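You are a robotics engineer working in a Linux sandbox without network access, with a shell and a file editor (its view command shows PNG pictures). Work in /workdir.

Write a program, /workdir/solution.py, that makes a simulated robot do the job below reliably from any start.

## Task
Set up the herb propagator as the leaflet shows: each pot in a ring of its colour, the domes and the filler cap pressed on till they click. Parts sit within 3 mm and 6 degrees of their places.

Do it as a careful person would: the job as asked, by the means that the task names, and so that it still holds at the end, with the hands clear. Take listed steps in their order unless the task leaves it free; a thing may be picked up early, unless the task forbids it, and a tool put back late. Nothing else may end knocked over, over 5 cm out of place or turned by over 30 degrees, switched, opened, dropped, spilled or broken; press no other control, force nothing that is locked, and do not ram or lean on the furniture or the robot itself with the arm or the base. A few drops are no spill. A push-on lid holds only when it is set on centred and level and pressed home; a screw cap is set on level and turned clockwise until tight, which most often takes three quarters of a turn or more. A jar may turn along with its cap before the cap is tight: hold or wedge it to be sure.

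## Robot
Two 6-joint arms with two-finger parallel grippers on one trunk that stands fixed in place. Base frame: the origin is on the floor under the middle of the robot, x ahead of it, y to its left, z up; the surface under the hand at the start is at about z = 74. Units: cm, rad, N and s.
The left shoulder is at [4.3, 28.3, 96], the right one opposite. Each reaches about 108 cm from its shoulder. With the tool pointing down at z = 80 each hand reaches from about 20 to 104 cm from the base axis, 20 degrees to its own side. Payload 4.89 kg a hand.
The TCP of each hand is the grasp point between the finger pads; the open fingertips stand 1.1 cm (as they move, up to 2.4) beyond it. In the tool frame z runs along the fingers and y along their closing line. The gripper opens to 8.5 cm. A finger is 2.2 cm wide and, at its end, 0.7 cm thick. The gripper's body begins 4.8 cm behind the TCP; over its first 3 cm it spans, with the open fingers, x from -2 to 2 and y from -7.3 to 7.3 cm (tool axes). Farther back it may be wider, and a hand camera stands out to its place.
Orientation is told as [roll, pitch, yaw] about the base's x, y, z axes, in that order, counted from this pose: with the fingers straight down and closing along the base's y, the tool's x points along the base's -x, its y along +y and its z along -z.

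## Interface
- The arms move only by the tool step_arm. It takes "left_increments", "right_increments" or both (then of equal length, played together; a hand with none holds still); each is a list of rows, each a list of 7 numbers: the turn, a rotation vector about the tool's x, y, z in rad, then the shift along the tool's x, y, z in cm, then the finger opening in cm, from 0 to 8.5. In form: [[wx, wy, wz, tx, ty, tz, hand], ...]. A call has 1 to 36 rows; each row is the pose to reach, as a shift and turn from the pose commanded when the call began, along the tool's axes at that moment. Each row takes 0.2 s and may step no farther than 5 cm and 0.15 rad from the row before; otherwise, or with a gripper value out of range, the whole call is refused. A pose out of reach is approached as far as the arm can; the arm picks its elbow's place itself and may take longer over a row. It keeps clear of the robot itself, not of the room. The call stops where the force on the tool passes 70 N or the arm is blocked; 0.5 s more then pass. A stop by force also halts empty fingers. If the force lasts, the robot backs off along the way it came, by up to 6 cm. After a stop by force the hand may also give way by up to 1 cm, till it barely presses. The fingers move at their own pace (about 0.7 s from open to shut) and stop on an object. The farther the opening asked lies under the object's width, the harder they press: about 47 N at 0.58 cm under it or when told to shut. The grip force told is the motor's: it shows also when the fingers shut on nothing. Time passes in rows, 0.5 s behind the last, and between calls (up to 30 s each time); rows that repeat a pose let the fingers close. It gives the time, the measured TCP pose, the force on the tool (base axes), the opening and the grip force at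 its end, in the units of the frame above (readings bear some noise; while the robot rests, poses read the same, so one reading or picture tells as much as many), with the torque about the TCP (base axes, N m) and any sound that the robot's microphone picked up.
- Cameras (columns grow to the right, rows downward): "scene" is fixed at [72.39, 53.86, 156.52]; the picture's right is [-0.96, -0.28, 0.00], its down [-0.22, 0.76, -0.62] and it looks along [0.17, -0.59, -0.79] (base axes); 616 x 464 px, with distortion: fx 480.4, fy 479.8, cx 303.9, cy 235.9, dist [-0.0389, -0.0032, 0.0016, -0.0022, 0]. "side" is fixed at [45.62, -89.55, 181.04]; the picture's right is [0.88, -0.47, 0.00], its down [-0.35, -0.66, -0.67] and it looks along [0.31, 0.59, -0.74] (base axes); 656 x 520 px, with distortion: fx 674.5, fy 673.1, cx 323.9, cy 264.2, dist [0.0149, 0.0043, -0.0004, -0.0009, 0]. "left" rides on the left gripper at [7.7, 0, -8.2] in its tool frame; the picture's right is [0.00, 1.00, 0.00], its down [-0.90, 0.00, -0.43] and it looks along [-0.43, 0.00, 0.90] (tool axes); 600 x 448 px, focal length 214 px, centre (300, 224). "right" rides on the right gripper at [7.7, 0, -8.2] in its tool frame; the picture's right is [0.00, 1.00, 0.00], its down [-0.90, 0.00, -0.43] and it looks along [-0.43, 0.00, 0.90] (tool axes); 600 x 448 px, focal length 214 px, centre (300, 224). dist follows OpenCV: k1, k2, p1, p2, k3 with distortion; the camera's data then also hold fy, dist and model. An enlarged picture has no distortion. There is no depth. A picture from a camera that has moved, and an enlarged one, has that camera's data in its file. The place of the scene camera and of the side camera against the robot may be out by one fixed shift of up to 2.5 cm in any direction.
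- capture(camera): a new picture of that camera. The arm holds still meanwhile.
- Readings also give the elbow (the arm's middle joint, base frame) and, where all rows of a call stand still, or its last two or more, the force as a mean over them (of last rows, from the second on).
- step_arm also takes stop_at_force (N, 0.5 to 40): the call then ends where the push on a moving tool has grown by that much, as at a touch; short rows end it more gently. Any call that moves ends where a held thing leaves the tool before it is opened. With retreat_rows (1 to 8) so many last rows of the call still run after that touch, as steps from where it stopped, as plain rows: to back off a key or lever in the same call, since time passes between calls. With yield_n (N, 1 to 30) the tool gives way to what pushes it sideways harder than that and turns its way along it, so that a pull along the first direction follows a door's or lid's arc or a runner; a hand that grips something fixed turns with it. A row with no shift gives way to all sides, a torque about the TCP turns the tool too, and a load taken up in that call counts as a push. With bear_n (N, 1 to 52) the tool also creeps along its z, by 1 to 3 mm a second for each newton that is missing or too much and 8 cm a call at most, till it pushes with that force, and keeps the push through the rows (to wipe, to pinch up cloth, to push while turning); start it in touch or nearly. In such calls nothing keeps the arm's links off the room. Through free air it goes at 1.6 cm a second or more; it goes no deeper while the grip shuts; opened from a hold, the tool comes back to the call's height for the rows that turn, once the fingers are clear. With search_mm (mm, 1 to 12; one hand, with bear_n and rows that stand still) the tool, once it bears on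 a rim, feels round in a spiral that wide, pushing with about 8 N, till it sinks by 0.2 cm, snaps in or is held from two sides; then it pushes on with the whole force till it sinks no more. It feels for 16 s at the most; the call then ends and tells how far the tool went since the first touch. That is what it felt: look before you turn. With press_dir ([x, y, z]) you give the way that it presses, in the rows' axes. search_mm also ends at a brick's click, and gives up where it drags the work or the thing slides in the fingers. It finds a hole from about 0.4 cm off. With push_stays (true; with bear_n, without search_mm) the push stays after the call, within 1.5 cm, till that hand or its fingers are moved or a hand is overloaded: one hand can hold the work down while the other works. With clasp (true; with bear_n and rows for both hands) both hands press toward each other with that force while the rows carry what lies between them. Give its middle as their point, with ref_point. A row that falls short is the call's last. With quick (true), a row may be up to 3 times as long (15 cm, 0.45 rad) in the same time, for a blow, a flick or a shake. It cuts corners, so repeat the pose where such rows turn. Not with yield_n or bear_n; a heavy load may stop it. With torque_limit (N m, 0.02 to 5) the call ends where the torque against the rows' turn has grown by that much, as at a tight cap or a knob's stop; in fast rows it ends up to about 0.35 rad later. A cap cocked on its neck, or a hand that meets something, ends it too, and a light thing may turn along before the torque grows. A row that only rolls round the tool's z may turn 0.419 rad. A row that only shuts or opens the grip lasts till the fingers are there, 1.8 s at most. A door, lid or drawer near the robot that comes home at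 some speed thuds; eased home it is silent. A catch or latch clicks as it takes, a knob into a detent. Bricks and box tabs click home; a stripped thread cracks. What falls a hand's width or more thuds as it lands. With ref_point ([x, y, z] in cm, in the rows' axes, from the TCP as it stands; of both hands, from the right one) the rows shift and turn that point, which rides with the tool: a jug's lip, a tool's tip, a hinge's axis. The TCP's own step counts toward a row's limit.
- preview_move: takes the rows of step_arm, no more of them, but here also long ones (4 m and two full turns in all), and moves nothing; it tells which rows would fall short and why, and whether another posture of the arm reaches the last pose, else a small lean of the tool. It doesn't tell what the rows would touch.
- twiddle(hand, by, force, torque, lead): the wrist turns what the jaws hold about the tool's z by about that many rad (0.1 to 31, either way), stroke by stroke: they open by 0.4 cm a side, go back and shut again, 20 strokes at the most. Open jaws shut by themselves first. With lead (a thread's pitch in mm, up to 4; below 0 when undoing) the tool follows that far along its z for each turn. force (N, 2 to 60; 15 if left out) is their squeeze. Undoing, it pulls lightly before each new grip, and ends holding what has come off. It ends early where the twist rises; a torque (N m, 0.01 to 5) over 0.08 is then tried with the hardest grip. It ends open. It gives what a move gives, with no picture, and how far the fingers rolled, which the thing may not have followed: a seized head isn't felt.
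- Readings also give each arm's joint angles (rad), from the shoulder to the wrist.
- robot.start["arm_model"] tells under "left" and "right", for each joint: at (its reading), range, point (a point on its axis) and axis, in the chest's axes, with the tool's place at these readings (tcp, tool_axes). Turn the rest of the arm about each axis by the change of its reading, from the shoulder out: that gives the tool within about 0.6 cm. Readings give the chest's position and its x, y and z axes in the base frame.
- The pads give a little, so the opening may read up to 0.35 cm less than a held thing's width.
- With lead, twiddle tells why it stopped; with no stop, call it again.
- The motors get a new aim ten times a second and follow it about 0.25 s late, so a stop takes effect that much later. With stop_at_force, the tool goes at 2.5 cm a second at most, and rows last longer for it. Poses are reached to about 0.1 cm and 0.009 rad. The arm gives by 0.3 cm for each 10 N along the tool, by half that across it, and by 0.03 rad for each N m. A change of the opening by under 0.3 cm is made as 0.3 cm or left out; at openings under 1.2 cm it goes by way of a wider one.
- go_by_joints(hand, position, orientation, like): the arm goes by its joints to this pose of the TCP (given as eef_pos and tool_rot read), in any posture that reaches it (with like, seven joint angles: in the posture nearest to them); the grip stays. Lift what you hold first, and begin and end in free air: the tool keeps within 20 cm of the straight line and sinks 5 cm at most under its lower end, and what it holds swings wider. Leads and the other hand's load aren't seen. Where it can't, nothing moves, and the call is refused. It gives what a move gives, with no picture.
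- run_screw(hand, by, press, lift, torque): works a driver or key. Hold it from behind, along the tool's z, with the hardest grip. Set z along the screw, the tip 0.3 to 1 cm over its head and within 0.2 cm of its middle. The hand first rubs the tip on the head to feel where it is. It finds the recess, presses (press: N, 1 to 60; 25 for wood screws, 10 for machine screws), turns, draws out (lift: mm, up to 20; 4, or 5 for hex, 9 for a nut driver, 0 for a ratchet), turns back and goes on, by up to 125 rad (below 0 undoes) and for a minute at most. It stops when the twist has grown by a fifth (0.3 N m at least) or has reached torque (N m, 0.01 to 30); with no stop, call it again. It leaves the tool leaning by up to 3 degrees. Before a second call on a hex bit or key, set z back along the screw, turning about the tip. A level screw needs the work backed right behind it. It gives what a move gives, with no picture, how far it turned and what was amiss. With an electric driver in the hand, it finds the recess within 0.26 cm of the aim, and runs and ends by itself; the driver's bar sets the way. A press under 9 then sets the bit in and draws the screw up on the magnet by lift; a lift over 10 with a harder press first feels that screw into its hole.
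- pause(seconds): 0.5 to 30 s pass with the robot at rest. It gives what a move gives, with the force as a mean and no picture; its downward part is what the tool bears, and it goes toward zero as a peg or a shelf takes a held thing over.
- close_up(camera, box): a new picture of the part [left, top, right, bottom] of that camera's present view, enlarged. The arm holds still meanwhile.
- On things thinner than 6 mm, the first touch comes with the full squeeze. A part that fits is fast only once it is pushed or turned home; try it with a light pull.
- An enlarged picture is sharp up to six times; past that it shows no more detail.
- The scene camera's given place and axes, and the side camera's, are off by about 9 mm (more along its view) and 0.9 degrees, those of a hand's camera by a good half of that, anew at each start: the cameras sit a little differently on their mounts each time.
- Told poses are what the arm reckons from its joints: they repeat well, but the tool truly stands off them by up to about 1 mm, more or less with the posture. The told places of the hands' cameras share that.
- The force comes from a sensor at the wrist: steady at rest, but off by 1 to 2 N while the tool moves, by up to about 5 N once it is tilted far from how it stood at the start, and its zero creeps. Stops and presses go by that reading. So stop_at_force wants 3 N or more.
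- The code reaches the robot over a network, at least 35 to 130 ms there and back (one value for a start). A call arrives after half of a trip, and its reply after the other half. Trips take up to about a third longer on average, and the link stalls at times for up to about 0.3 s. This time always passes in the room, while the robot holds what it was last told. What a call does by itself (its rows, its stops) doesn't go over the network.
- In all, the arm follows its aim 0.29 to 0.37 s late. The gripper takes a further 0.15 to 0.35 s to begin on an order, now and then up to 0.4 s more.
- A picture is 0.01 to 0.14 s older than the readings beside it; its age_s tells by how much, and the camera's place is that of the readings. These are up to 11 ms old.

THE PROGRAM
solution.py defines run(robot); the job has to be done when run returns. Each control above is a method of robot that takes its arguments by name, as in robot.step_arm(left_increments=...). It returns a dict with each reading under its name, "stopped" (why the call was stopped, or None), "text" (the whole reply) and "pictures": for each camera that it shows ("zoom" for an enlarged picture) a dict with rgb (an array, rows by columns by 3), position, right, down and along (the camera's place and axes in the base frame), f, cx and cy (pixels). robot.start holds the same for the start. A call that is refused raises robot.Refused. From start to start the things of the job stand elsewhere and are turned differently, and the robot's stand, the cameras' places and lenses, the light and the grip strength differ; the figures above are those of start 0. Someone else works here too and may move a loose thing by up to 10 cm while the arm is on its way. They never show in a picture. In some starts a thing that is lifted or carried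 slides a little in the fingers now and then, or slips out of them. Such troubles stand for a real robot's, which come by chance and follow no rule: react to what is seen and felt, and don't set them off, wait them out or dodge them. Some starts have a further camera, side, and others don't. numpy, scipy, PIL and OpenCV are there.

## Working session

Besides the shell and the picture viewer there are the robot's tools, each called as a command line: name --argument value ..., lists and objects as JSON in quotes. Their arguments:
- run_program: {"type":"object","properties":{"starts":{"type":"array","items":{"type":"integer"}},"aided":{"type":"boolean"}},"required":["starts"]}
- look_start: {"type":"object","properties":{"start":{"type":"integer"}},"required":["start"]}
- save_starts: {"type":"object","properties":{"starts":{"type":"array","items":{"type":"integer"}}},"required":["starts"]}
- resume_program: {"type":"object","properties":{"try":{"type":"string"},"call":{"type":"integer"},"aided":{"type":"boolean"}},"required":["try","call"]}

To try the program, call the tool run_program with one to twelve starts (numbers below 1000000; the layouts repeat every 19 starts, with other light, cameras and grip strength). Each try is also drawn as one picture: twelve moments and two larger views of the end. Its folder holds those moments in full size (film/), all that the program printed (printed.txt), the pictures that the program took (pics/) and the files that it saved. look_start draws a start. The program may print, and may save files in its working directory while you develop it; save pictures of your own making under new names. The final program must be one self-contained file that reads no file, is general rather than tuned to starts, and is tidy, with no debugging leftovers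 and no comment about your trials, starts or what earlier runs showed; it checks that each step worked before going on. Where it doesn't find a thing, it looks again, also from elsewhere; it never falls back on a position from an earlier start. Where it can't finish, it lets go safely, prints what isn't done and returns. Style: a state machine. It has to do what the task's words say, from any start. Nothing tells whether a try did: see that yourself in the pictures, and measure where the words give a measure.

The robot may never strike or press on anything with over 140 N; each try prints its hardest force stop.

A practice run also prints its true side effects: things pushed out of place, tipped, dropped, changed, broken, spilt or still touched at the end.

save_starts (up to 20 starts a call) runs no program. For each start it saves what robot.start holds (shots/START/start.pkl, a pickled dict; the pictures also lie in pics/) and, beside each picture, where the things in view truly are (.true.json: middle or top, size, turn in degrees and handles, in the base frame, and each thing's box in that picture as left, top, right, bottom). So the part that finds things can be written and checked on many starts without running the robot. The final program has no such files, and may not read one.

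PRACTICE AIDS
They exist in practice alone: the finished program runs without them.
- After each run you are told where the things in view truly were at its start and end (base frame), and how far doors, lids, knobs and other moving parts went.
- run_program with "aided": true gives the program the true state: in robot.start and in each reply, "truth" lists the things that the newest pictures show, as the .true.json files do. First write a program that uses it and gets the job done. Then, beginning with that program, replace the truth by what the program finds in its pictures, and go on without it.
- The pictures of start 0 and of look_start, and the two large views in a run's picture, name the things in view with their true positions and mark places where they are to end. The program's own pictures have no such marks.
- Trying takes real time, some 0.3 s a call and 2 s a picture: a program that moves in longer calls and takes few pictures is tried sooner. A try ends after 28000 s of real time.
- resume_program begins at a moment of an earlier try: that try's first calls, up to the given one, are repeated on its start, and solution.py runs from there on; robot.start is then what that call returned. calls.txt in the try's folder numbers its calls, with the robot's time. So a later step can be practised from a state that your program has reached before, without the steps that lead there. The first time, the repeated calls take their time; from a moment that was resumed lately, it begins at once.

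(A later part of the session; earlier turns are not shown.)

```bash
cd /workdir && cat src/c_job.py
```

```text
# ---------------------------------------------------------------- the job

HOVER = 2.0
ARM_STIFFNESS = np.array([40.0, 40.0, 16.0])
PRESS_FORCES = (18, 30, 42, 53)
MOST_TRIES = 8
GOOD_FIT, SURE_FIT = 0.5, 0.6
UPRIGHT = (1.0, 1.0, 0.25, 0.003, 0.003, 0.001)
SEARCH_SPOTS = ((82, 30), (98, 35), (80, 5), (78, 52), (102, 12), (102, 55), (66, 25))
CALIBRATION_VIEWS = ((-2.8, 0.7), (-2.8, 0.0), (-1.6, 0.1, 0.35), (-0.3, -0.3), (1.4, 0.1, -0.35))


@dataclass(eq=False)
class Part:
    """A part that is not in its place yet, and from how far it was last measured."""
    model: Model
    pose: Pose
    seen_from: float = 0.0


@dataclass(eq=False)
class Seat:
    """A place in the deck's frame; filled is where its part was seen once it was put there."""
    model: Model
    where: str
    pose: Pose
    under: "Seat" = None
    filled: Pose = None
    clicked: bool = False
    tries: int = 0

    @property
    def done(self):
        return self.filled is not None and (self.clicked or not self.model.clicks)

    @property
    def target(self):
        """What goes on or into another part follows that one."""
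        if self.under and self.under.filled:
            return self.pose.shifted((self.under.filled.at - self.under.pose.at) * [1, 1, 0])
        return self.pose


def leaflet_steps():
    pots = [Seat(POTS[colour], f"in the {'back' if y > 0 else 'front'} {colour} ring", place(x, y, -3.0))
            for colour, x, y in RINGS]
    domes = [Seat(DOME, "on the pot " + pot.where, pot.pose.shifted(4.8 * UP), pot) for pot in pots]
    tube = Seat(TUBE, "in LEVEL", place(*LEVEL, -3.2))
    return [[Seat(DECK, "in the trough", place(0, 0, 0))], [Seat(CAP, "in FILL", place(*FILL, -0.8))],
            pots, domes, [tube], [Seat(FLOAT, "in the gauge tube", place(*LEVEL, -3.4), tube)]]


def flat_distance(a, b):
    return np.linalg.norm((a - b)[..., :2], axis=-1)


def locate(model, picture, height, screens=lambda pose: ()):
    """The best fit of the deck or the trough anywhere in a picture, or None."""
    fits = [fit(model, guess, [picture], (2, 2, 0.6, 0.01, 0.01, 0.1), 2.0, screens(guess))
            for guess in sightings(model, picture, height, 3)]
    return max((found for found in fits if found.score > 0.5), key=lambda found: found.score, default=None)


class Job:
    """The state machine: each state is a method that returns the next one."""

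    def __init__(self, robot):
        self.robot = robot
        self.arms = [Arm(robot, "left"), Arm(robot, "right")]
        self.steps = leaflet_steps()
        self.seats = sum(self.steps, [])
        self.table = TABLE_ABOUT
        self.base = None
        self.loose, self.unread = [], []
        self.seat = self.part = self.grip = self.held = None
        self.searches = 0

    def run(self):
        state = self.find_deck
        while state:
            state = state()

    # ------------------------------------------------------------ what is where

    @property
    def deck_is_in(self):
        return self.seats[0].done

    @property
    def floor(self):
        return self.table + TRAY_HEIGHT

    def fitted(self, base, *without):
        """The solids of the parts that are in the deck, were that at base."""
        return [solid for seat in self.seats[1:] if seat.filled and seat not in without
                for solid in seat.model.placed(base @ seat.filled)]

    def built(self, *without):
        """The solids of the propagator as it stands."""
        if self.base is None:
            return []
        return TROUGH.placed(self.base) + DECK.placed(self.base) * self.deck_is_in + self.fitted(self.base, *without)

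    def obstacles(self, *without):
        return self.built(*without) + [solid for part in self.loose if part not in without
                                       for solid in part.model.placed(part.pose)]

    def missing(self, model):
        """How many parts of a kind are neither in their places nor known to stand elsewhere."""
        return (sum(seat.model is model and not seat.filled for seat in self.seats)
                - sum(part.model is model for part in self.loose))

    def note_parts(self, picture):
        """Bring the standing parts up to date with a picture; True if any stands in a new place."""
        propagator = block(30, 16, -LEDGE_HEIGHT, 0.6).placed(self.base)
        screens, changed = self.built() + [propagator], False
        for model in dict.fromkeys(seat.model for seat in self.seats[1:] if not seat.filled):
            look_alikes = [] if model in (CAP, FLOAT) else [propagator, *self.built()]
            if model in POTS.values():
                look_alikes += [block(30, 16, -1, 0.5).placed(part.pose) for part in self.loose if part.model is DECK]
            for guess in sightings(model, picture, self.table + 0.25, 30):
                distance = np.linalg.norm(guess.at - picture.eye.at)
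                known = self.known(model, guess, 0.9)
                if known and known.seen_from < 1.3 * distance or distance > 55:
                    continue
                mark = guess.point([[0, 0, model.marks.height]])
                if not picture.shows(mark, screens)[0] or any(solid.crossed(picture.eye.at, mark, beyond=True)[0] for solid in look_alikes):
                    continue
                found = fit(model, guess, [picture], UPRIGHT, screens=screens)
                known = self.known(model, found.pose, 2.0)
                if found.score < (GOOD_FIT if known else SURE_FIT) or known and known.seen_from < 1.3 * distance and self.known(model, found.pose, 0.9):
                    continue
                changed |= not self.known(model, found.pose, 0.6)
                if known:
                    known.pose, known.seen_from = found.pose, distance
                else:
                    self.add_part(Part(model, found.pose, distance))
        return changed

    def known(self, model, pose, within):
        return next((part for part in self.loose if part.model is model and flat_distance(part.pose.at, pose.at) < within), None)

    def add_part(self, new):
        """A part that is seen takes the place of whatever was thought to stand there."""
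        self.loose = [part for part in self.loose if part.model is DECK or
                      flat_distance(part.pose.at, new.pose.at) > 0.4 * (part.model.width + new.model.width)] + [new]

    def measure(self, model, guess, slack, screens):
        """Fit a part to a close-up; None if it isn't there."""
        found = fit(model, guess, [self.arm.look(guess.point(model.points))], slack, screens=screens)
        return found.pose if found.score > GOOD_FIT else None

    def measure_base(self, picture, in_front=()):
        """Bring the propagator's place up to date; False if the picture doesn't show it."""
        model, height = DECK if self.deck_is_in else TROUGH, self.table + LEDGE_HEIGHT
        standing = [solid for part in self.loose for solid in part.model.placed(part.pose)]

        def screens(base):
            return [solid for solid in (*in_front, *standing, *self.fitted(base)) if solid.top > height + 0.7]

        found = fit(model, place(*self.base.at[:2], height, self.base.yaw), [picture],
                    (1, 1, 0.1, 0.004, 0.004, 0.05), 0.8, screens(self.base))
        if found.score < GOOD_FIT:
            found = locate(model, picture, height, screens)
        if found:
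            self.base = found.pose
        return bool(found)

    def measure_held(self):
        """Bring the part's pose in the fingers up to date; False if the picture doesn't show it."""
        model, tool = self.seat.model, self.arm.pose
        picture = self.arm.look((tool @ self.held).point(model.points))
        slack = (0.4, 0.1, 0.4, 0.01, 0.03, 0.01) if model is not DECK else (0.5, 0.3, 0.5, 0.1, 0.1, 0.1)
        found = fit(model, picture.tool @ self.held, [picture], slack, frame=tool.axes)
        if found.score > GOOD_FIT:
            self.held = picture.tool.inverse() @ found.pose
        return found.score > GOOD_FIT

    # ------------------------------------------------------------ getting about

    def take_arm(self, arm):
        """Send the other arm to its rest if it is in the way."""
        other = self.arms[arm is self.arms[0]]
        if np.linalg.norm(other.pose.at - other.rest_pose().at) > 2:
            self.arm = other
            self.travel(other.rest_pose())
        self.arm = arm

    def travel(self, goal, opening=None):
        """Go up, across above everything near the way, and down."""
        arm, start = self.arm, self.arm.pose
        points = hand_points(arm.gap // 1, arm.gap // 1)
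        if self.held:
            points = np.vstack([points, self.held.point(self.seat.model.points)])
        way = np.linspace(start.at, goal.at, 30)
        span = 18 if self.held and self.seat.model is DECK else 10
        tops = [solid.top for solid in self.obstacles() if flat_distance(way, solid.pose.at).min() < span + solid.half[0]]
        height = max(tops + [self.table + 7]) + HOVER
        up, over = (pose.shifted(max(height - pose.point(points)[:, 2].min(), 0) * UP) for pose in (start, goal))
        if up.at[2] > start.at[2] + 0.3 and not arm.move(up, step=2.5):
            return False
        return arm.move(*([over] if over.at[2] > goal.at[2] + 0.3 else []), goal, opening=opening)

    def view(self, target, distance=30.0, turned=-2.7, pitch=0.4, roll=0.0):
        self.travel(self.arm.vantage(target, distance, turned, pitch, roll), FULLY_OPEN)
        return self.arm.look()

    def search_views(self, arms):
        for x, y in SEARCH_SPOTS:
            for arm in arms:
                self.take_arm(arm)
                yield self.view(np.array([x, y * arm.sign, self.table]), 32.0)

    def calibrate(self, deck, height_slack):
        """Fit the hand camera's place together with the deck's; False if the pictures disagree."""
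        camera = self.arm.camera
        pictures = [self.view(deck.at, 25.0, *angles) for angles in CALIBRATION_VIEWS]
        found = fit(DECK, deck, pictures, (2, 2, height_slack, 0.01, 0.01, 0.1), 2.0, self.fitted(self.base), camera=camera)
        camera.calibrated = found.score > 0.85
        if not camera.calibrated:
            camera.mount = CAMERA_MOUNT
            return False
        camera.gain = np.mean([white_gain(picture, found.pose) for picture in pictures], axis=0)
        if self.deck_is_in:
            self.base = found.pose
        else:
            self.loose, self.table = [Part(DECK, found.pose)], found.pose.at[2] - DECK_THICKNESS - TRAY_HEIGHT
        self.unread += pictures
        return True

    def hover_over(self, model, pose, tool):
        """The tool's pose lifted till the fingertips are clear above the part."""
        top = max(pose.point(model.points)[:, 2].max(), self.table + 6)
        return tool.shifted((top + HOVER - tool.point(hand_points(model.width, model.width))[:, 2].min()) * UP)

    def let_go(self):
        arm, model = self.arm, self.seat.model
        self.part, self.held = Part(model, arm.pose @ self.held), None
        arm.grip(model.width + FINGER_PLAY)
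        arm.rise(self.hover_over(model, self.part.pose, arm.pose).at[2] - arm.pose.at[2])

    def seat_tool(self):
        """Where the tool has to be for the held part to be home."""
        return self.base @ self.seat.target @ self.grip.spin @ self.held.inverse()

    # ------------------------------------------------------------ states

    def find_deck(self):
        for picture in self.search_views(self.arms):
            self.arm.camera.gain = white_gain(picture)
            found = locate(DECK, picture, self.floor + DECK_THICKNESS)
            if found:
                self.arm.camera.gain = white_gain(picture, found.pose)
                if self.calibrate(place(*found.pose.at[:2], self.floor + DECK_THICKNESS, found.pose.yaw), 0.1):
                    return self.find_trough
        return self.finish

    def find_trough(self):
        height = self.table + LEDGE_HEIGHT
        for y in (0, 25, -25):
            found = locate(TROUGH, self.view(np.array([82, y, self.table]), 32.0), height)
            if found:
                guess, pictures = place(*found.pose.at[:2], height, found.pose.yaw), []
                for turned, pitch in ((-2.8, 0.25), (-2.3, 0.3)):
                    self.travel(self.arm.vantage(guess.at, 22.0, turned, pitch))
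                    pictures.append(self.arm.look(guess.point(TROUGH.points)))
                found = fit(TROUGH, guess, pictures, (1, 1, 0.01, 0.0003, 0.0003, 0.05), 1.0)
                if found.score > 0.6:
                    self.base = found.pose
                    return self.choose
        return self.finish

    def find_base(self):
        for distance, turned in ((30.0, -2.7), (40.0, -2.0), (40.0, -1.0)):
            if self.measure_base(self.view(self.base.at, distance, turned)):
                return self.choose
        return self.finish

    def calibrate_other(self):
        self.take_arm(next(arm for arm in self.arms if not arm.camera.calibrated))
        for distance in (28.0, 36.0, 32.0):
            picture = self.view(self.base.at, distance)
            self.arm.camera.gain = white_gain(picture)
            found = locate(DECK, picture, self.base.at[2])
            if found:
                self.arm.camera.gain = white_gain(picture, found.pose)
                if self.calibrate(place(*found.pose.at[:2], self.base.at[2], found.pose.yaw), 0.1):
                    return self.choose
        return self.finish

    def choose(self):
        """Pick the next place in the leaflet's order, a part for it and the way to hold that."""
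        while self.unread:
            self.note_parts(self.unread.pop(0))
        step = next((step for step in self.steps if not all(seat.done for seat in step)), None)
        if step is None:
            return self.inspect
        seats = [seat for seat in step if not seat.done]
        if any(seat.tries >= MOST_TRIES for seat in seats):
            return self.finish
        if step is self.steps[2] and not all(arm.camera.calibrated for arm in self.arms):
            return self.calibrate_other
        self.seat = next((seat for seat in seats if seat.filled), None)
        if self.seat:
            return self.press
        if not self.searches and any(self.missing(seat.model) > 0 for seat in seats):
            return self.search
        arms = [arm for arm in self.arms if arm.camera.calibrated]
        for part in sorted(self.loose, key=lambda part: min(flat_distance(part.pose.at, arm.base) for arm in arms)):
            nearest = min(arms, key=lambda arm: flat_distance(part.pose.at, arm.base))
            for seat in sorted(seats, key=lambda seat: -flat_distance(self.base.point(seat.pose.at), nearest.base)):
                grips = [self.plan(arm, part, seat) for arm in arms if seat.model is part.model]
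                if any(grips):
                    self.grip = min(filter(None, grips), key=lambda grip: grip.cost + 0.15 * (grip.arm is not self.arm))
                    self.part, self.seat = part, seat
                    return self.approach
        return self.search

    def plan(self, arm, part, seat):
        goal = self.base @ seat.target
        around_goal = self.obstacles(part, seat.under)
        if seat.model is DECK:
            around_goal = []
        elif seat.model in POTS.values():
            goal = goal.shifted(0.6 * UP)
        return plan_grip(arm, part.model, part.pose, goal, self.obstacles(), around_goal, self.floor)

    def search(self):
        """Look over the table till every part of the present step is found."""
        self.searches += 1
        if self.searches > 3:
            return self.finish
        wanted = {seat.model for seat in next(step for step in self.steps if not all(seat.done for seat in step))}
        for picture in self.search_views([self.arm]):
            self.note_parts(picture)
            if all(self.missing(model) <= 0 for model in wanted):
                break
        return self.choose

    def approach(self):
        """Hover over the part and see that it, and what is round it, still stand where they did."""
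        part, model = self.part, self.part.model
        self.take_arm(self.grip.arm)
        if not self.travel(self.hover_over(model, part.pose, part.pose @ self.grip.tool), model.width + FINGER_PLAY):
            self.seat.tries += 1
            self.travel(self.arm.rest_pose())
            return self.choose
        if self.note_parts(self.arm.look()):
            return self.choose
        slack = UPRIGHT if model is not DECK else (1, 1, 0.3, 0.003, 0.003, 0.1)
        pose = self.measure(model, part.pose, slack, self.obstacles(part))
        if pose is None:
            self.seat.tries += 1
            self.loose.remove(part)
            return self.choose
        part.pose = pose
        return self.grasp

    def grasp(self):
        arm, part, model = self.arm, self.part, self.part.model
        self.seat.tries += 1
        goal = part.pose @ self.grip.tool
        hover = self.hover_over(model, part.pose, goal)
        arm.feel(hover.shifted(-HOVER / 2 * UP), goal)
        slack = (0.5, 0.5, 0.15, 0.003, 0.003, 0.05 if model is DECK else 0.001)
        pose = self.measure(model, part.pose, slack, self.obstacles(part))
        if pose and flat_distance(pose.at, part.pose.at) < 0.6 and arm.pose.at[2] < goal.at[2] + 0.4:
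            part.pose, goal = pose, pose @ self.grip.tool
            if flat_distance(goal.at, arm.pose.at) > 0.2:
                arm.feel(goal)
            arm.grip(model.width - model.squeeze)
            if arm.holds(model):
                held = arm.pose.inverse() @ part.pose
                self.held = held.shifted([0, -held.point([model.grip_x, 0, model.band[0]])[1], 0])
                self.loose.remove(part)
                return self.carry
            arm.grip(model.width + FINGER_PLAY)
        arm.rise(hover.at[2] - arm.pose.at[2])
        return self.approach if self.seat.tries < MOST_TRIES else self.finish

    def carry(self):
        """Bring the part over its place; the deck stops short, where the trough still shows."""
        goal = self.seat_tool().shifted((self.seat.model.depth + HOVER) * UP)
        if self.seat.model is DECK:
            goal = goal.shifted(8 * UP - 13 * self.base.axes[:, 1])
        arrived = self.travel(goal)
        if not self.arm.holds(self.seat.model):
            return self.lost
        return self.align if arrived else self.put_back

    def align(self):
        """Measure the place and the held part from the same spot and line them up."""
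        arm, model = self.arm, self.seat.model
        for _ in range(4):
            before = self.base
            if not self.measure_base(arm.look(), model.placed(arm.pose @ self.held)) or not self.measure_held():
                return self.put_back
            if model is DECK and flat_distance(before.point(TROUGH.points), self.base.point(TROUGH.points)).max() < 0.6:
                self.base = before
            goal = self.seat_tool().shifted((model.depth + HOVER) * UP)
            off = flat_distance(goal.at, arm.pose.at)
            if off < 0.5:
                return self.insert
            self.travel(goal) if off > 2 else arm.move(goal)
            if not arm.holds(model):
                return self.lost
            if model is DECK:
                break
        return self.insert

    def insert(self):
        arm, model = self.arm, self.seat.model
        home, arm.clicked = self.seat_tool(), False
        arm.feel(home.shifted((model.depth + 0.8) * UP), home.shifted(-0.8 * UP))
        if not arm.holds(model):
            return self.lost
        if arm.pose.at[2] - home.at[2] < max(0.45, 0.35 * model.depth):
            return self.release
        self.seat.tries += 1
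        arm.rise(home.at[2] + model.depth + HOVER - arm.pose.at[2])
        return self.carry if self.seat.tries < MOST_TRIES else self.put_back

    def put_back(self):
        """Set the held part down where it stood."""
        arm, model = self.arm, self.seat.model
        home = self.part.pose @ self.held.inverse()
        self.travel(home.shifted((2 + HOVER) * UP))
        arm.feel(home.shifted(-0.3 * UP))
        self.let_go()
        self.loose.append(self.part)
        return self.find_base

    def release(self):
        self.let_go()
        return self.check

    def check(self):
        """See that the part sits in its place."""
        seat, model = self.seat, self.seat.model
        picture = self.arm.look()
        if model is DECK:
            found = fit(DECK, self.base, [picture], (1, 1, 0.5, 0.05, 0.05, 0.05), 0.8)
            if found.score > 0.5 and found.pose.lean < 0.014 and abs(found.pose.at[2] - self.base.at[2]) < 0.35:
                self.base, self.table, seat.filled = found.pose, found.pose.at[2] - LEDGE_HEIGHT, seat.pose
            else:
                self.loose.append(Part(DECK, found.pose))
        else:
            if not self.measure_base(picture, model.placed(self.base @ seat.target)):
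                return self.find_base
            pose = self.measure(model, self.base @ seat.target, (0.3, 0.3, 0.15, 0.01, 0.01, 0.001), self.built(seat, seat.under))
            if pose and flat_distance(self.base.local(pose.at), seat.target.at) < 0.35:
                seat.filled, seat.clicked = self.base.inverse() @ pose, self.arm.clicked
            else:
                self.loose.append(Part(model, pose or self.part.pose))
        self.searches = 0
        return self.choose

    def press(self):
        """Push the part home with the shut fingertips, a little harder each time, till it clicks."""
        arm, seat = self.arm, self.seat
        seat.tries += 1
        touch = plan_press(arm, (self.base @ seat.filled).point([0, 0, seat.model.height]), self.built(seat), self.floor)
        if touch is None:
            return self.finish
        arm.move(touch.shifted(HOVER * UP), opening=0)
        arm.grip(0)
        arm.clicked, unloaded = False, arm.force
        if not arm.feel(touch.shifted(0.8 * UP), touch.shifted(-UP)):
            contact, pushed = arm.pose, np.zeros(3)
            for force in PRESS_FORCES:
                if arm.clicked or arm.pose.at[2] < contact.at[2] - 0.8:
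                    break
                more = np.clip((arm.force - unloaded - force * UP) / ARM_STIFFNESS, [-0.2, -0.2, -1.1], 0.2)
                arm.move(arm.pose.shifted(more), step=0.5)
                pushed += more
            arm.move(arm.pose.shifted(-pushed), arm.pose.shifted(HOVER * UP - pushed), step=1.0)
        else:
            arm.rise(HOVER + 1)
        seat.clicked = arm.clicked
        if seat.clicked:
            return self.choose
        arm.grip(seat.model.width + FINGER_PLAY)
        self.part, seat.filled = Part(seat.model, self.base @ seat.filled), None
        return self.check

    def lost(self):
        self.held = None
        self.arm.grip(FULLY_OPEN)
        self.note_parts(self.view(self.arm.pose.at * [1, 1, 0] + self.table * UP))
        return self.choose

    def inspect(self):
        self.view(self.base.at, 26.0)
        return self.finish

    def finish(self):
        for arm in self.arms:
            self.arm = arm
            self.travel(arm.rest_pose())
        undone = Counter(seat.model.name for seat in self.seats if not seat.done)
        print("Not in place: " + ", ".join(f"{count} x {name}" for name, count in undone.items()) if undone else "The propagator is set up.")


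def run(robot):
    Job(robot).run()
```

```bash
cd /workdir && cat src/dev.py src/exp_lib.py ed.py lg.sh exp.sh fd.py e2.py; ls
```

```text
# ================================================================ dev only
import pickle as _pk, time as _t, traceback as _tb, json as _js
np.set_printoptions(precision=2, suppress=True, linewidth=200)
def tool_angles(axes): return Rotation.from_matrix(axes @ TOOL_DOWN).as_euler("xyz")
_LOG = open("log.txt", "w")
def _log(*a):
    print(*a, file=_LOG); _LOG.flush()
_D = dict(call=0, pic=0, fits=[], truth=None, t0=_t.time(), time=0.0, quiet=False)

class _Robot:
    def __init__(s, r): s.r, s.start, s.Refused = r, r.start, r.Refused
    def __getattr__(s, name):
        f = getattr(s.r, name)
        def g(**kw):
            o = f(**kw); _D["call"] += 1; _D["time"] = o.get("time", _D["time"])
            if "truth" in o and o["truth"]: _D["truth"] = o["truth"]
            for k, p in (o.get("pictures") or {}).items(): p["id"] = "p%d" % _D["pic"]; _D["pic"] += 1
            if name == "step_arm":
                h = "left" if "left_increments" in kw else "right"
                extra = [l.replace("hand out of reach, approached as far as the arm can", "OOR").replace("the force on the tool changed by as much as was asked", "touch")[:70] for l in o["text"].split("\n") if not l.startswith(("left_", "right_", "chest", "time", "left joints", "right joints"))]
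                _log("   #%d %.0fs %s %drows" % (_D["call"], o["time"], h[0], len(kw[h + "_increments"])), np.array(o[h + "_eef_pos"]), np.array(o[h + "_tool_rot"]), "F", o[h + "_ft_force"], "gap", o[h + "_finger_gap"], o[h + "_grip_force"], extra or "")
            return o
        return g

_pinit = Picture.__init__
def _pi(s, shot, camera, gap):
    _pinit(s, shot, camera, gap); s.id, s.gap = shot.get("id"), gap
Picture.__init__ = _pi

def _sol(x): return (x.pose.at, x.pose.axes, x.half, x.is_round)
_fit = fit
def fit(model, guess, pictures, slack, reach=0.6, screens=(), frame=None, camera=None, **kw):
    c = pictures[0].camera; m0 = c.mount
    r = _fit(model, guess, pictures, slack, reach, screens, frame, camera, **kw)
    tr = ""
    if _D["truth"]:
        key = model.name.split()[0] if "pot" in model.name else model.name
        mid = r.pose.point([0, 0, {"deck": 1.05, "trough": -1.7, "dome": 2.4, "filler cap": 1.2, "gauge tube": 3.8, "float": 4.95}.get(model.name, 2.7)])
        ts = [t for t in _D["truth"] if key in t["name"]]
        if ts:
            t = min(ts, key=lambda t: np.linalg.norm(mid - t["centre"])); tr = "ERR %s tilt %s" % (mid - t["centre"], t["tilt"]) + (" yaw %s" % t["yaw"] if model in (DECK, TROUGH) else "")
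    if r.score > 0.45 or not _D["quiet"]:
        _log("      fit%d %s %s s%.2f" % (len(_D["fits"]), model.name, pictures[-1].id, r.score), r.pose.at, "d", r.pose.at - guess.at, "ax(deg)", np.degrees(r.pose.axis[:2]).round(1), "yaw %.2f" % np.degrees(r.pose.yaw) if model in (DECK, TROUGH) else "%s/%s" % (r.matched.astype(int), r.seen.astype(int)), tr, ("mount %s" % (c.mount.at - CAMERA_MOUNT.at)) if camera else "")
        _D["fits"].append(dict(model=model.name, guess=(guess.at, guess.axes), pics=[(p.id, p.gap) for p in pictures], slack=slack, reach=reach, screens=[_sol(x) for x in screens], frame=frame, cal=camera is not None, mount=(m0.at, m0.axes), gain=c.gain, pose=(r.pose.at, r.pose.axes), score=r.score, truth=_D["truth"], kw=kw, state=_D.get("state"), quiet=_D["quiet"]))
    return r

_np = Job.note_parts
def _note(s, *a, **k):
    _D["quiet"] = True; r = _np(s, *a, **k); _D["quiet"] = False
    if r: _log("      loose:", "; ".join("%s %s" % (p.model.name, p.pose.at.round(1)) for p in s.loose))
    return r
Job.note_parts = _note

def _run(s):
    state = s.find_deck; seq = []
    while state:
        _log("== %s call %d t %.0f real %.0f" % (state.__name__, _D["call"], _D["time"], _t.time() - _D["t0"]), s.seat and (s.seat.model.name, s.seat.where, s.seat.tries))
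        if state.__name__ == "approach": _log("      grip", s.grip.arm.side, "cost %.2f" % s.grip.cost, "pick", tool_angles((s.part.pose @ s.grip.tool).axes), "put", tool_angles((s.base @ s.seat.target @ s.grip.spin @ s.grip.tool).axes), s.part.pose.at)
        seq.append(state.__name__); _D["state"] = state.__name__
        state = state()
    print(" ".join("%s:%d" % (n, seq.count(n)) for n in dict.fromkeys(seq) if n not in ("find_deck", "find_trough", "calibrate_other", "finish", "choose", "release")), "sim %.0f real %.0f calls %d" % (_D["time"], _t.time() - _D["t0"], _D["call"]))
Job.run = _run

_main = run
def run(robot):
    try: _main(_Robot(robot))
    except Exception: _log(_tb.format_exc()); print(_tb.format_exc()[-700:])
    _pk.dump(_D["fits"], open("fits.pkl", "wb"))

np.set_printoptions(precision=2, suppress=True, linewidth=200)
def mk(robot, side):
    a = Arm.__new__(Arm); a.robot, a.side = robot, side; a.base = np.array([6., 42 if side == "left" else -42, 96]); a.sign = np.sign(a.base[1])
    a.camera = Camera(); a.reading = robot.start; a.opening = a.gap; a.clicked = False; a.lens = dict(rgb=np.zeros((448, 600, 3)), f=214.)
    return a
def watch(robot, tag="", cam="right"):
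    o = robot.capture(camera=cam); T = o["truth"]
    s = " ".join("%s%s/%d" % (t["name"][0], t["centre"][2], t["tilt"]) for t in T if (t["name"].endswith("pot") or "dome" in t["name"]) and t["centre"][1] > -20)
    print(tag, s, [(t["centre"], t["tilt"]) for t in T if "deck" in t["name"]])
def say(a, tag=""):
    print(tag, "t%.1f" % a.reading["time"], a.pose.at, "F", a.force, a.gap, a.reading[a.side + "_grip_force"], "CLICK" * a.clicked, (a.reading["stopped"] or "")[:30])
def shake(robot, cam="right"):
    T = robot.capture(camera=cam)["truth"]
    P = [t for t in T if t["name"].endswith("pot") and t["centre"][1] > -20]
    return "dz%.1f tilt%d yaws %s" % (max(t["centre"][2] for t in P) - 77.5, max(t["tilt"] for t in P), [int(t["yaw"]) for t in P]), max(t["tilt"] for t in P) > 0
B='/workdir/src/b_arm.py'; C='/workdir/src/c_job.py'; A='/workdir/src/a_vision.py'; D='/workdir/src/dev.py'
def sub(path, a, b, n=1):
    s=open(path).read(); assert s.count(a)>=1, a; assert n==0 or s.count(a)==n,(s.count(a),a); open(path,'w').write(s.replace(a,b))
#!/bin/bash
# lg.sh 9_0 [fromcall tocall] : compact log; without calls, the state sequence
d=$(printf "runs/%03d_start%s" ${1%_*} ${1#*_})
if [ -z "$2" ]; then grep "^==" $d/log.txt | awk '{s=$2; if(s=="approach"){gsub(/[(),\047]/,"");printf "\n%s %s/%s %s: ",$4,$9,$(NF-3),$(NF-2)} else if(s!="choose"&&s!="release") printf "%s ",substr(s,1,6)}'; echo; exit; fi
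awk -v a=$2 -v b=$3 '/^==/{on=($4>=a&&$4<=b)} on' $d/log.txt | sed -E 's/ +/ /g; s/\[ /[/g; s/ \]/]/g; s/ real [0-9]+//; s/ax\(deg\)/ax/; s/stopped in row/stop/; s/ \((left|right) hand\)//; s/; the commanded.*//; s/-0\.( |\])/0\1/g' | cut -c1-${4:-190}
#!/bin/sh
cd /workdir; cat src/a_vision.py src/b_arm.py src/exp_lib.py $1 > solution.py; python -m py_compile solution.py
exec(open('/workdir/off.py').read())
def data(r):
    out=[]
    for d in pickle.load(open(rundir(r)+'/data.pkl','rb')):
        c=Camera(Pose(np.array(d['cal'][0]),np.array(d['cal'][1])),np.array(d['cal'][2],np.float32)); d['pic']=Picture(d['shot'],c,d['gap']); out.append(d)
    return out
def rgb(p): return np.clip(p.pixels*p.camera.gain*255,0,255).astype(np.uint8).copy()
CAL={'9_1': [([7.171753362855029, 0.29934463236245823, -8.645147379433965], [[0.0052671075337163, -0.9019424420852996, -0.4318241409919485], [0.9999860763661959, 0.004890392279036951, 0.0019827095344029807], [0.0003234995656035571, -0.4318285715750674, 0.9019556419910394]], [1.0830589532852173, 1.0619055032730103, 1.0537824630737305]), ([7.943979778157178, -0.12095947350321463, -6.943310619223848], [[-0.016665633818895395, -0.9040806292666623, -0.4270368513772675], [0.9998609993017421, -0.014860461847722672, -0.007559679159453392], [0.0004885946540691948, -0.427103479801404, 0.9042026204434467]], [1.0541269779205322, 1.028878927230835, 1.0052568912506104])], '9_3': [([7.8066734444272186, 0.2595901569645766, -9.202155678529673], [[-0.006279947675815947, -0.9006460919219808, -0.43450797387718], [0.9999754707365438, -0.007003835942910116, 6.486379724701452e-05], [-0.0031016418904197857, -0.4344969083753622, 0.9006679834599627]], [1.1146948337554932, 1.0413448810577393, 1.0031787157058716]), ([8.71126170357098, -0.2431587232259903, -9.014420071776907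], [[-0.006009884498986605, -0.901806734595918, -0.4320977837547379], [0.9999787154582607, -0.006517259710452283, -0.00030652294071428516], [-0.0025396690247961886, -0.4320904289188941, 0.9018267080309444]], [1.2492955923080444, 1.175528883934021, 1.1635830402374268])]}

import pickle
def run(robot):
    j = Job(robot); T = robot.start["truth"]
    r = "9_1" if abs([t for t in T if "trough" in t["name"]][0]["yaw"] + 90) < 1 else "9_3"
    for a, c in zip(j.arms, CAL[r]): a.camera.mount, a.camera.gain, a.camera.calibrated = Pose(np.array(c[0]), np.array(c[1])), np.array(c[2], np.float32), True
    def kind(nm): return POTS[nm.split()[0]] if nm.endswith("pot") else DOME if "dome" in nm else CAP if "cap" in nm else TUBE if "tube" in nm else FLOAT if "float" in nm else None
    tr = [t for t in T if "trough" in t["name"]][0]; j.base = place(*tr["centre"][:2], 77.8, np.radians(tr["yaw"]))
    j.loose = [Part(kind(t["name"]), place(*t["centre"][:2], t["foot_top_z"][0])) for t in T if kind(t["name"])]
    rng = np.random.default_rng(int(r[-1])); data = []
    def snap(tag, pts=None):
        raw = {}
        class R:
            def capture(s, **k): raw.update(robot.capture(**k)); return raw
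            def close_up(s, **k): raw.update(robot.close_up(**k)); return raw
        j.arm.robot = R(); j.arm.look(pts); j.arm.robot = robot
        data.append(dict(tag=tag, shot=list(raw["pictures"].values())[0], gap=j.arm.gap, cal=CAL[r][j.arm is j.arms[1]], truth=raw["truth"])); return raw["truth"]
    order = [p for p in j.loose if p.model in (CAP, TUBE, FLOAT)] + [p for p in j.loose if p.model is DOME] + [p for p in j.loose if p.model in POTS.values() and p.pose.at[0] < 103]
    for n, p in enumerate(order):
        a = j.arms[int(p.pose.at[1] < 0)]; j.take_arm(a); m = p.model
        g = plan_grip(a, m, p.pose, p.pose, j.obstacles(), [], j.floor)
        if not g: continue
        goal = p.pose @ g.tool; j.travel(j.hover_over(m, p.pose, goal), m.width + FINGER_PLAY); a.feel(goal); a.grip(m.width - m.squeeze)
        if not a.holds(m): a.grip(8.5); a.rise(10); continue
        a.rise(8 + 2 * (m in (TUBE, FLOAT))); j.loose.remove(p)
        at = a.pose.at + (np.array([-3, -3.0, 0]) if m is not DOME else np.array([-9., 0, 0]) * (n % 2))
        a.move(Pose(at, tool_axes([rng.uniform(-.5, .5), rng.uniform(.3, 1.0), tool_angles(a.pose.axes)[2]]))); a.grip(8.5); robot.pause(seconds=1.5)
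        spot = np.r_[at[:2], 74.]; j.travel(a.vantage(spot, 32., -2.7, .4), 8.5); T = snap("over%d" % n)
        c = [t for t in T if kind(t["name"]) is m and not any(np.hypot(*(q.pose.at[:2] - t["centre"][:2])) < 1 for q in j.loose)]
        if not c: continue
        t = min(c, key=lambda t: np.hypot(*(spot[:2] - t["centre"][:2]))); print(n, t["name"], t["centre"], t["tilt"]); c = np.array(t["centre"])
        if t["tilt"] < 5: continue
        for v in ((-2.7, 0.75), (-2.7, 0.0), (-1.5, 0.2, 0.4)):
            j.travel(a.vantage(c, 22., *v)); snap("%d %s" % (n, m.name), c + 6 * np.vstack([np.eye(3), -np.eye(3)])); data[-1]["t"] = t
    pickle.dump(data, open("data.pkl", "wb"))
def tool_angles(axes): return Rotation.from_matrix(axes @ TOOL_DOWN).as_euler("xyz")
__pycache__
build.sh
cal8.pkl
calL.npy
calR.npy
core.py
dims.py
dm.py
e1.py
e2.py
ed.py
eng.py
exp.sh
fd.py
g1.py
g2.py
g3.py
g4.py
g5.py
g6.py
g7.py
g8.py
g9.py
lg.sh
lib0.py
mont.py
off.py
pics
pk.py
runs
sf.py
shots
solution.py
spin.py
src
start0
t0.py
t0.txt
t1.py
tr.py
v
```

```bash
cd /workdir && cat off.py g8.py tr.py sf.py dm.py; ls runs 2>/dev/null | tail -50; ls tries 2>/dev/null | tail -60
```

```text
exec(open('/workdir/src/a_vision.py').read()+open('/workdir/src/b_arm.py').read()+open('/workdir/src/c_job.py').read())
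import pickle,glob,time,json,sys,os
def tool_angles(axes): return Rotation.from_matrix(axes @ TOOL_DOWN).as_euler("xyz")
np.set_printoptions(precision=3,suppress=True,linewidth=190)
MODELS={m.name:m for m in [TROUGH,DECK,DOME,CAP,TUBE,FLOAT,*POTS.values()]}
def lp(f,cam,h):
    d=pickle.load(open(f,'rb')); return Picture(d,cam,d['read'][h+'_finger_gap'])
def rundir(r): return glob.glob(f'/workdir/runs/{int(str(r).split("_")[0]):03d}_start{str(r).split("_")[1]}')[0]
def picfiles(r): return [f for f in sorted(glob.glob(rundir(r)+'/pics/*.png'),key=lambda f:int(os.path.basename(f).split('_')[0])) if not os.path.basename(f).startswith('000')]
def shot(r,i):
    f=picfiles(r)[i]; d=json.load(open(f[:-4]+'.json')); d['rgb']=cv2.imread(f)[...,::-1].copy(); return d
_F={}
def fits(r):
    if r not in _F: _F[r]=pickle.load(open(rundir(r)+'/fits.pkl','rb'))
    return _F[r]
def case(r,k):
    f=fits(r)[k]; c=Camera(Pose(*f['mount']),f['gain']); ps=[Picture(shot(r,int(i[1:])),c,g) for i,g in f['pics']]
    return dict(model=MODELS[f['model']],guess=Pose(*f['guess']),pictures=ps,slack=f['slack'],reach=f['reach'],screens=[Solid(Pose(a,b),h,o) for a,b,h,o in f['screens']],frame=f['frame'],camera=c if f['cal'] else None,**f.get('kw',{}))
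def draw(pic,items,screens=(),reach=.15,crop=None):
    im=np.clip(pic.pixels*pic.camera.gain*255,0,255).astype(np.uint8).copy()
    for m,pose in items:
        e=observe(pic,m,pose,reach,screens); uv=pic.project(pose.point(e.points))[0]
        for p,q,w in zip(uv,e.found,e.weights):
            cv2.circle(im,tuple(np.round(p*8).astype(int).tolist()),9,(0,255,255) if w>.3 else (255,0,0),-1,cv2.LINE_AA,3)
            if w>.3 and np.linalg.norm(p-q)>1.2: cv2.circle(im,tuple(np.round(q*8).astype(int).tolist()),8,(255,0,255),-1,cv2.LINE_AA,3)
    return im
def mont(ims,cols,out='/workdir/v/a.png'):
    ims=list(ims)+[np.zeros_like(ims[0])]*(-len(ims)%cols)
    cv2.imwrite(out,np.vstack([np.hstack(ims[i:i+cols]) for i in range(0,len(ims),cols)])[...,::-1])
exec(open('src/a_vision.py').read()+open('src/b_arm.py').read()+open('src/c_job.py').read())
import pickle,glob,json,time,sys
np.set_printoptions(precision=2,suppress=True,linewidth=190)
class Rb: pass
def tool_angles(axes): return Rotation.from_matrix(axes @ TOOL_DOWN).as_euler("xyz")
def world(n):
    r=Rb(); r.start=pickle.load(open(f'shots/{n}/start.pkl','rb')); j=Job(r); T={}
    for f in glob.glob(f'shots/{n}/pics/*.true.json'):
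        for t in json.load(open(f))['things']: T[t['name'],tuple(t['centre'])]=t
    for t in T.values():
        nm=t['name']; x,y,_=t['centre']; z=t['foot_top_z'][0]; yaw=np.radians(t['yaw'])
        if 'trough' in nm: j.base=place(x,y,z+3.8,yaw)
        elif 'deck' in nm: j.loose.append(Part(DECK,place(x,y,z+.4,yaw)))
        else: j.loose.append(Part(POTS[nm.split()[0]] if nm.endswith('pot') else DOME if 'dome' in nm else CAP if 'cap' in nm else TUBE if 'tube' in nm else FLOAT,place(x,y,z)))
    d=[p.pose.at for p in j.loose if p.model is DOME]
    if len(d)==5:
        d=np.array(d); d=d[np.lexsort((d[:,1],d[:,0]>d[:,0].mean()))]; j.loose.append(Part(DOME,Pose(d[2]+d[0]-d[3])))
    j.arms[0].camera.calibrated=True; j.searches=1
    return j
def room(j,arm,pose,model,obs):
    pts=pose.point(hand_points(model.width,model.width+FINGER_PLAY)); J=arm.posture(pose).joints
    return min([9]+[s.distance(pts).min() for s in obs]),min([9]+[s.distance(J).min()-WRIST_RADIUS for s in obs])
if __name__=='__main__':
  for n in map(int,sys.argv[1:]):
    j=world(n); print('==',n,j.base.at)
    while True:
        t=time.time(); s=j.choose().__name__
        if s=='calibrate_other': j.arms[1].camera.calibrated=True; continue
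        if s!='approach': print(s); break
        g=j.grip; a=g.arm; pk=j.part.pose@g.tool; pt=j.base@j.seat.target@g.spin@g.tool; m=j.part.model
        print(f'{m.name:11s}{j.seat.where[-18:]:19s}{a.side[0]} {j.part.pose.at[:2]} cost {g.cost:.2f} pitch {tool_angles(pk.axes)[1]:.1f} rolls {a.posture(pk).roll:.2f} {a.posture(pt).roll:.2f} str {a.posture(pk).stretch:.1f} {a.posture(pt).stretch:.1f}',np.array(room(j,a,pk,m,j.obstacles(j.part,j.seats[0]))),np.array(room(j,a,pt,m,j.obstacles(j.part,j.seat.under,j.seats[0])+[DECK.solids[1].placed(j.base)]*(m is not DECK))),f'{time.time()-t:.1f}s')
        j.loose.remove(j.part); j.seat.filled=j.seat.target; j.seat.clicked=True; j.arm=a
        a.reading={**a.reading,a.side+'_eef_pos':pt.at,a.side+'_tool_rot':tool_angles(pt.axes)}
# tr.py run [substring]: changes in the truth over a run
exec(open('/workdir/off.py').read())
r=sys.argv[1]; key=sys.argv[2] if len(sys.argv)>2 else ''; last={}; lastT=None
for k,f in enumerate(fits(r)):
    T=f['truth']
    if T is None or T==lastT: continue
    lastT=T
    for t in T:
        if key not in t['name']: continue
        c=np.r_[t['centre'],t['tilt']/15]; L=last.setdefault(t['name'],[])
        if L and min(np.abs(c-p).max() for p in L)<.26: continue
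        if k>15: print(k,f['pics'][-1][0],f['state'],f['model'],'|',t['name'],t['centre'],'tilt',t['tilt'])
        L.append(c)
# sf.py run k k k ... : refit and draw fits;  pN shows a plain picture
exec(open('/workdir/off.py').read())
ims=[]
for k in sys.argv[1:]:
    if '_' in k: r=k; continue
    if k[0]=='p': im=shot(r,int(k[1:]))['rgb']
    else:
        c=case(r,int(k)); f=fit(**c); print(k,c['model'].name,round(f.score,2),f.pose.at,np.degrees(f.pose.axis[:2]).round(1),f.matched,f.seen)
        im=draw(c['pictures'][-1],[(c['model'],f.pose)],c['screens'])
    cv2.putText(im,k,(5,20),0,.7,(255,0,255),2); ims.append(im)
mont(ims,min(3,len(ims)))
import re,sys,glob
import numpy as np
for r in sys.argv[1:]:
    d=glob.glob(f'runs/{int(r.split("_")[0]):03d}_start{r.split("_")[1]}')[0]; st=None; out=''; dome=False
    for l in open(d+'/log.txt'):
        if l.startswith('=='): st=l.split()[1]; dome="'dome'" in l; first=True; continue
        if not dome: continue
        m=re.match(r'\s+#(\d+) \d+s . \d+rows \[(.*?)\] \[(.*?)\] F \[(.*?)\] gap ([\d.]+) ([\d.]+)',l)
        f=re.match(r'\s+fit(\d+) (\w+) .*? s[\d.]+ \[(.*?)\] d \[(.*?)\] ax\(deg\) \[(.*?)\]',l)
        if m:
            z=float(m[2].split()[2])
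            if st in('carry','align'): z0=z
            if st=='insert' and first: out+=f'\n  #{m[1]} foot {zd-z0+z:.2f} F[{m[4]}] gap {m[5]} g{m[6]} ax[{ax}]'+' SNAP'*('snap' in l); first=False
            if st=='press' and 'snap' in l: out+=f' snap@{m[4].split(",")[2]}'
        if f and st=='align' and f[2]=='dome': zd=float(f[3].split()[2]); ax=' '.join(f[5].split())
        if f and st=='check': out+=f' fit{f[1]} d[{" ".join(f[4].split())}]' if f[2]=='deck' else f' z{f[3].split()[2]}'
    print(r,'\n'.join(out.split('\n')[:7 if r in('8_2','9_5','9_12') else 5]))
002_start6
003_start6
004_start8
005_start8
006_start2
006_start5
007_start0
007_start2
007_start5
008_start0
008_start2
008_start5
009_start0
009_start1
009_start10
009_start11
009_start12
009_start3
009_start4
009_start5
009_start6
009_start7
009_start8
009_start9
010_start1
011_start1
012_start1
013_start1
014_start1
015_start1
016_start1
017_start1
017_start3
```

View /workdir/start0/pics/000_scene.png

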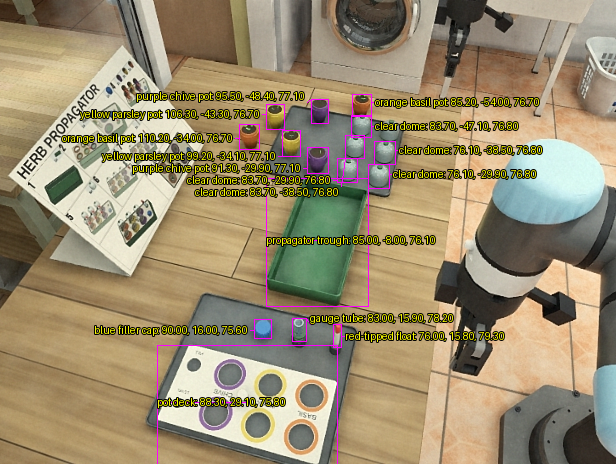

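```bash
cd /workdir && ls shots shots/0/pics; python -c "
import cv2,numpy as np
ims=[]
for n in (0,1,2,3):
    for c in ('scene','right'):
        import glob
        f=glob.glob(f'shots/{n}/pics/*{c}.png')[0]
        ims.append(cv2.resize(cv2.imread(f),(600,448)))
cv2.imwrite('v/a.png',np.vstack([np.hstack(ims[0:3:2]+ims[1:2]),np.hstack(ims[4:7:2]+ims[5:6])]))
"
```

```text
shots:
0
1
10
11
12
13
14
15
16
17
18
2
3
4
5
6
7
8
9

shots/0/pics:
000_left.json
000_left.png
000_left.true.json
000_right.json
000_right.png
000_right.true.json
000_scene.json
000_scene.png
000_scene.true.json
000_side.json
000_side.png
000_side.true.json
```

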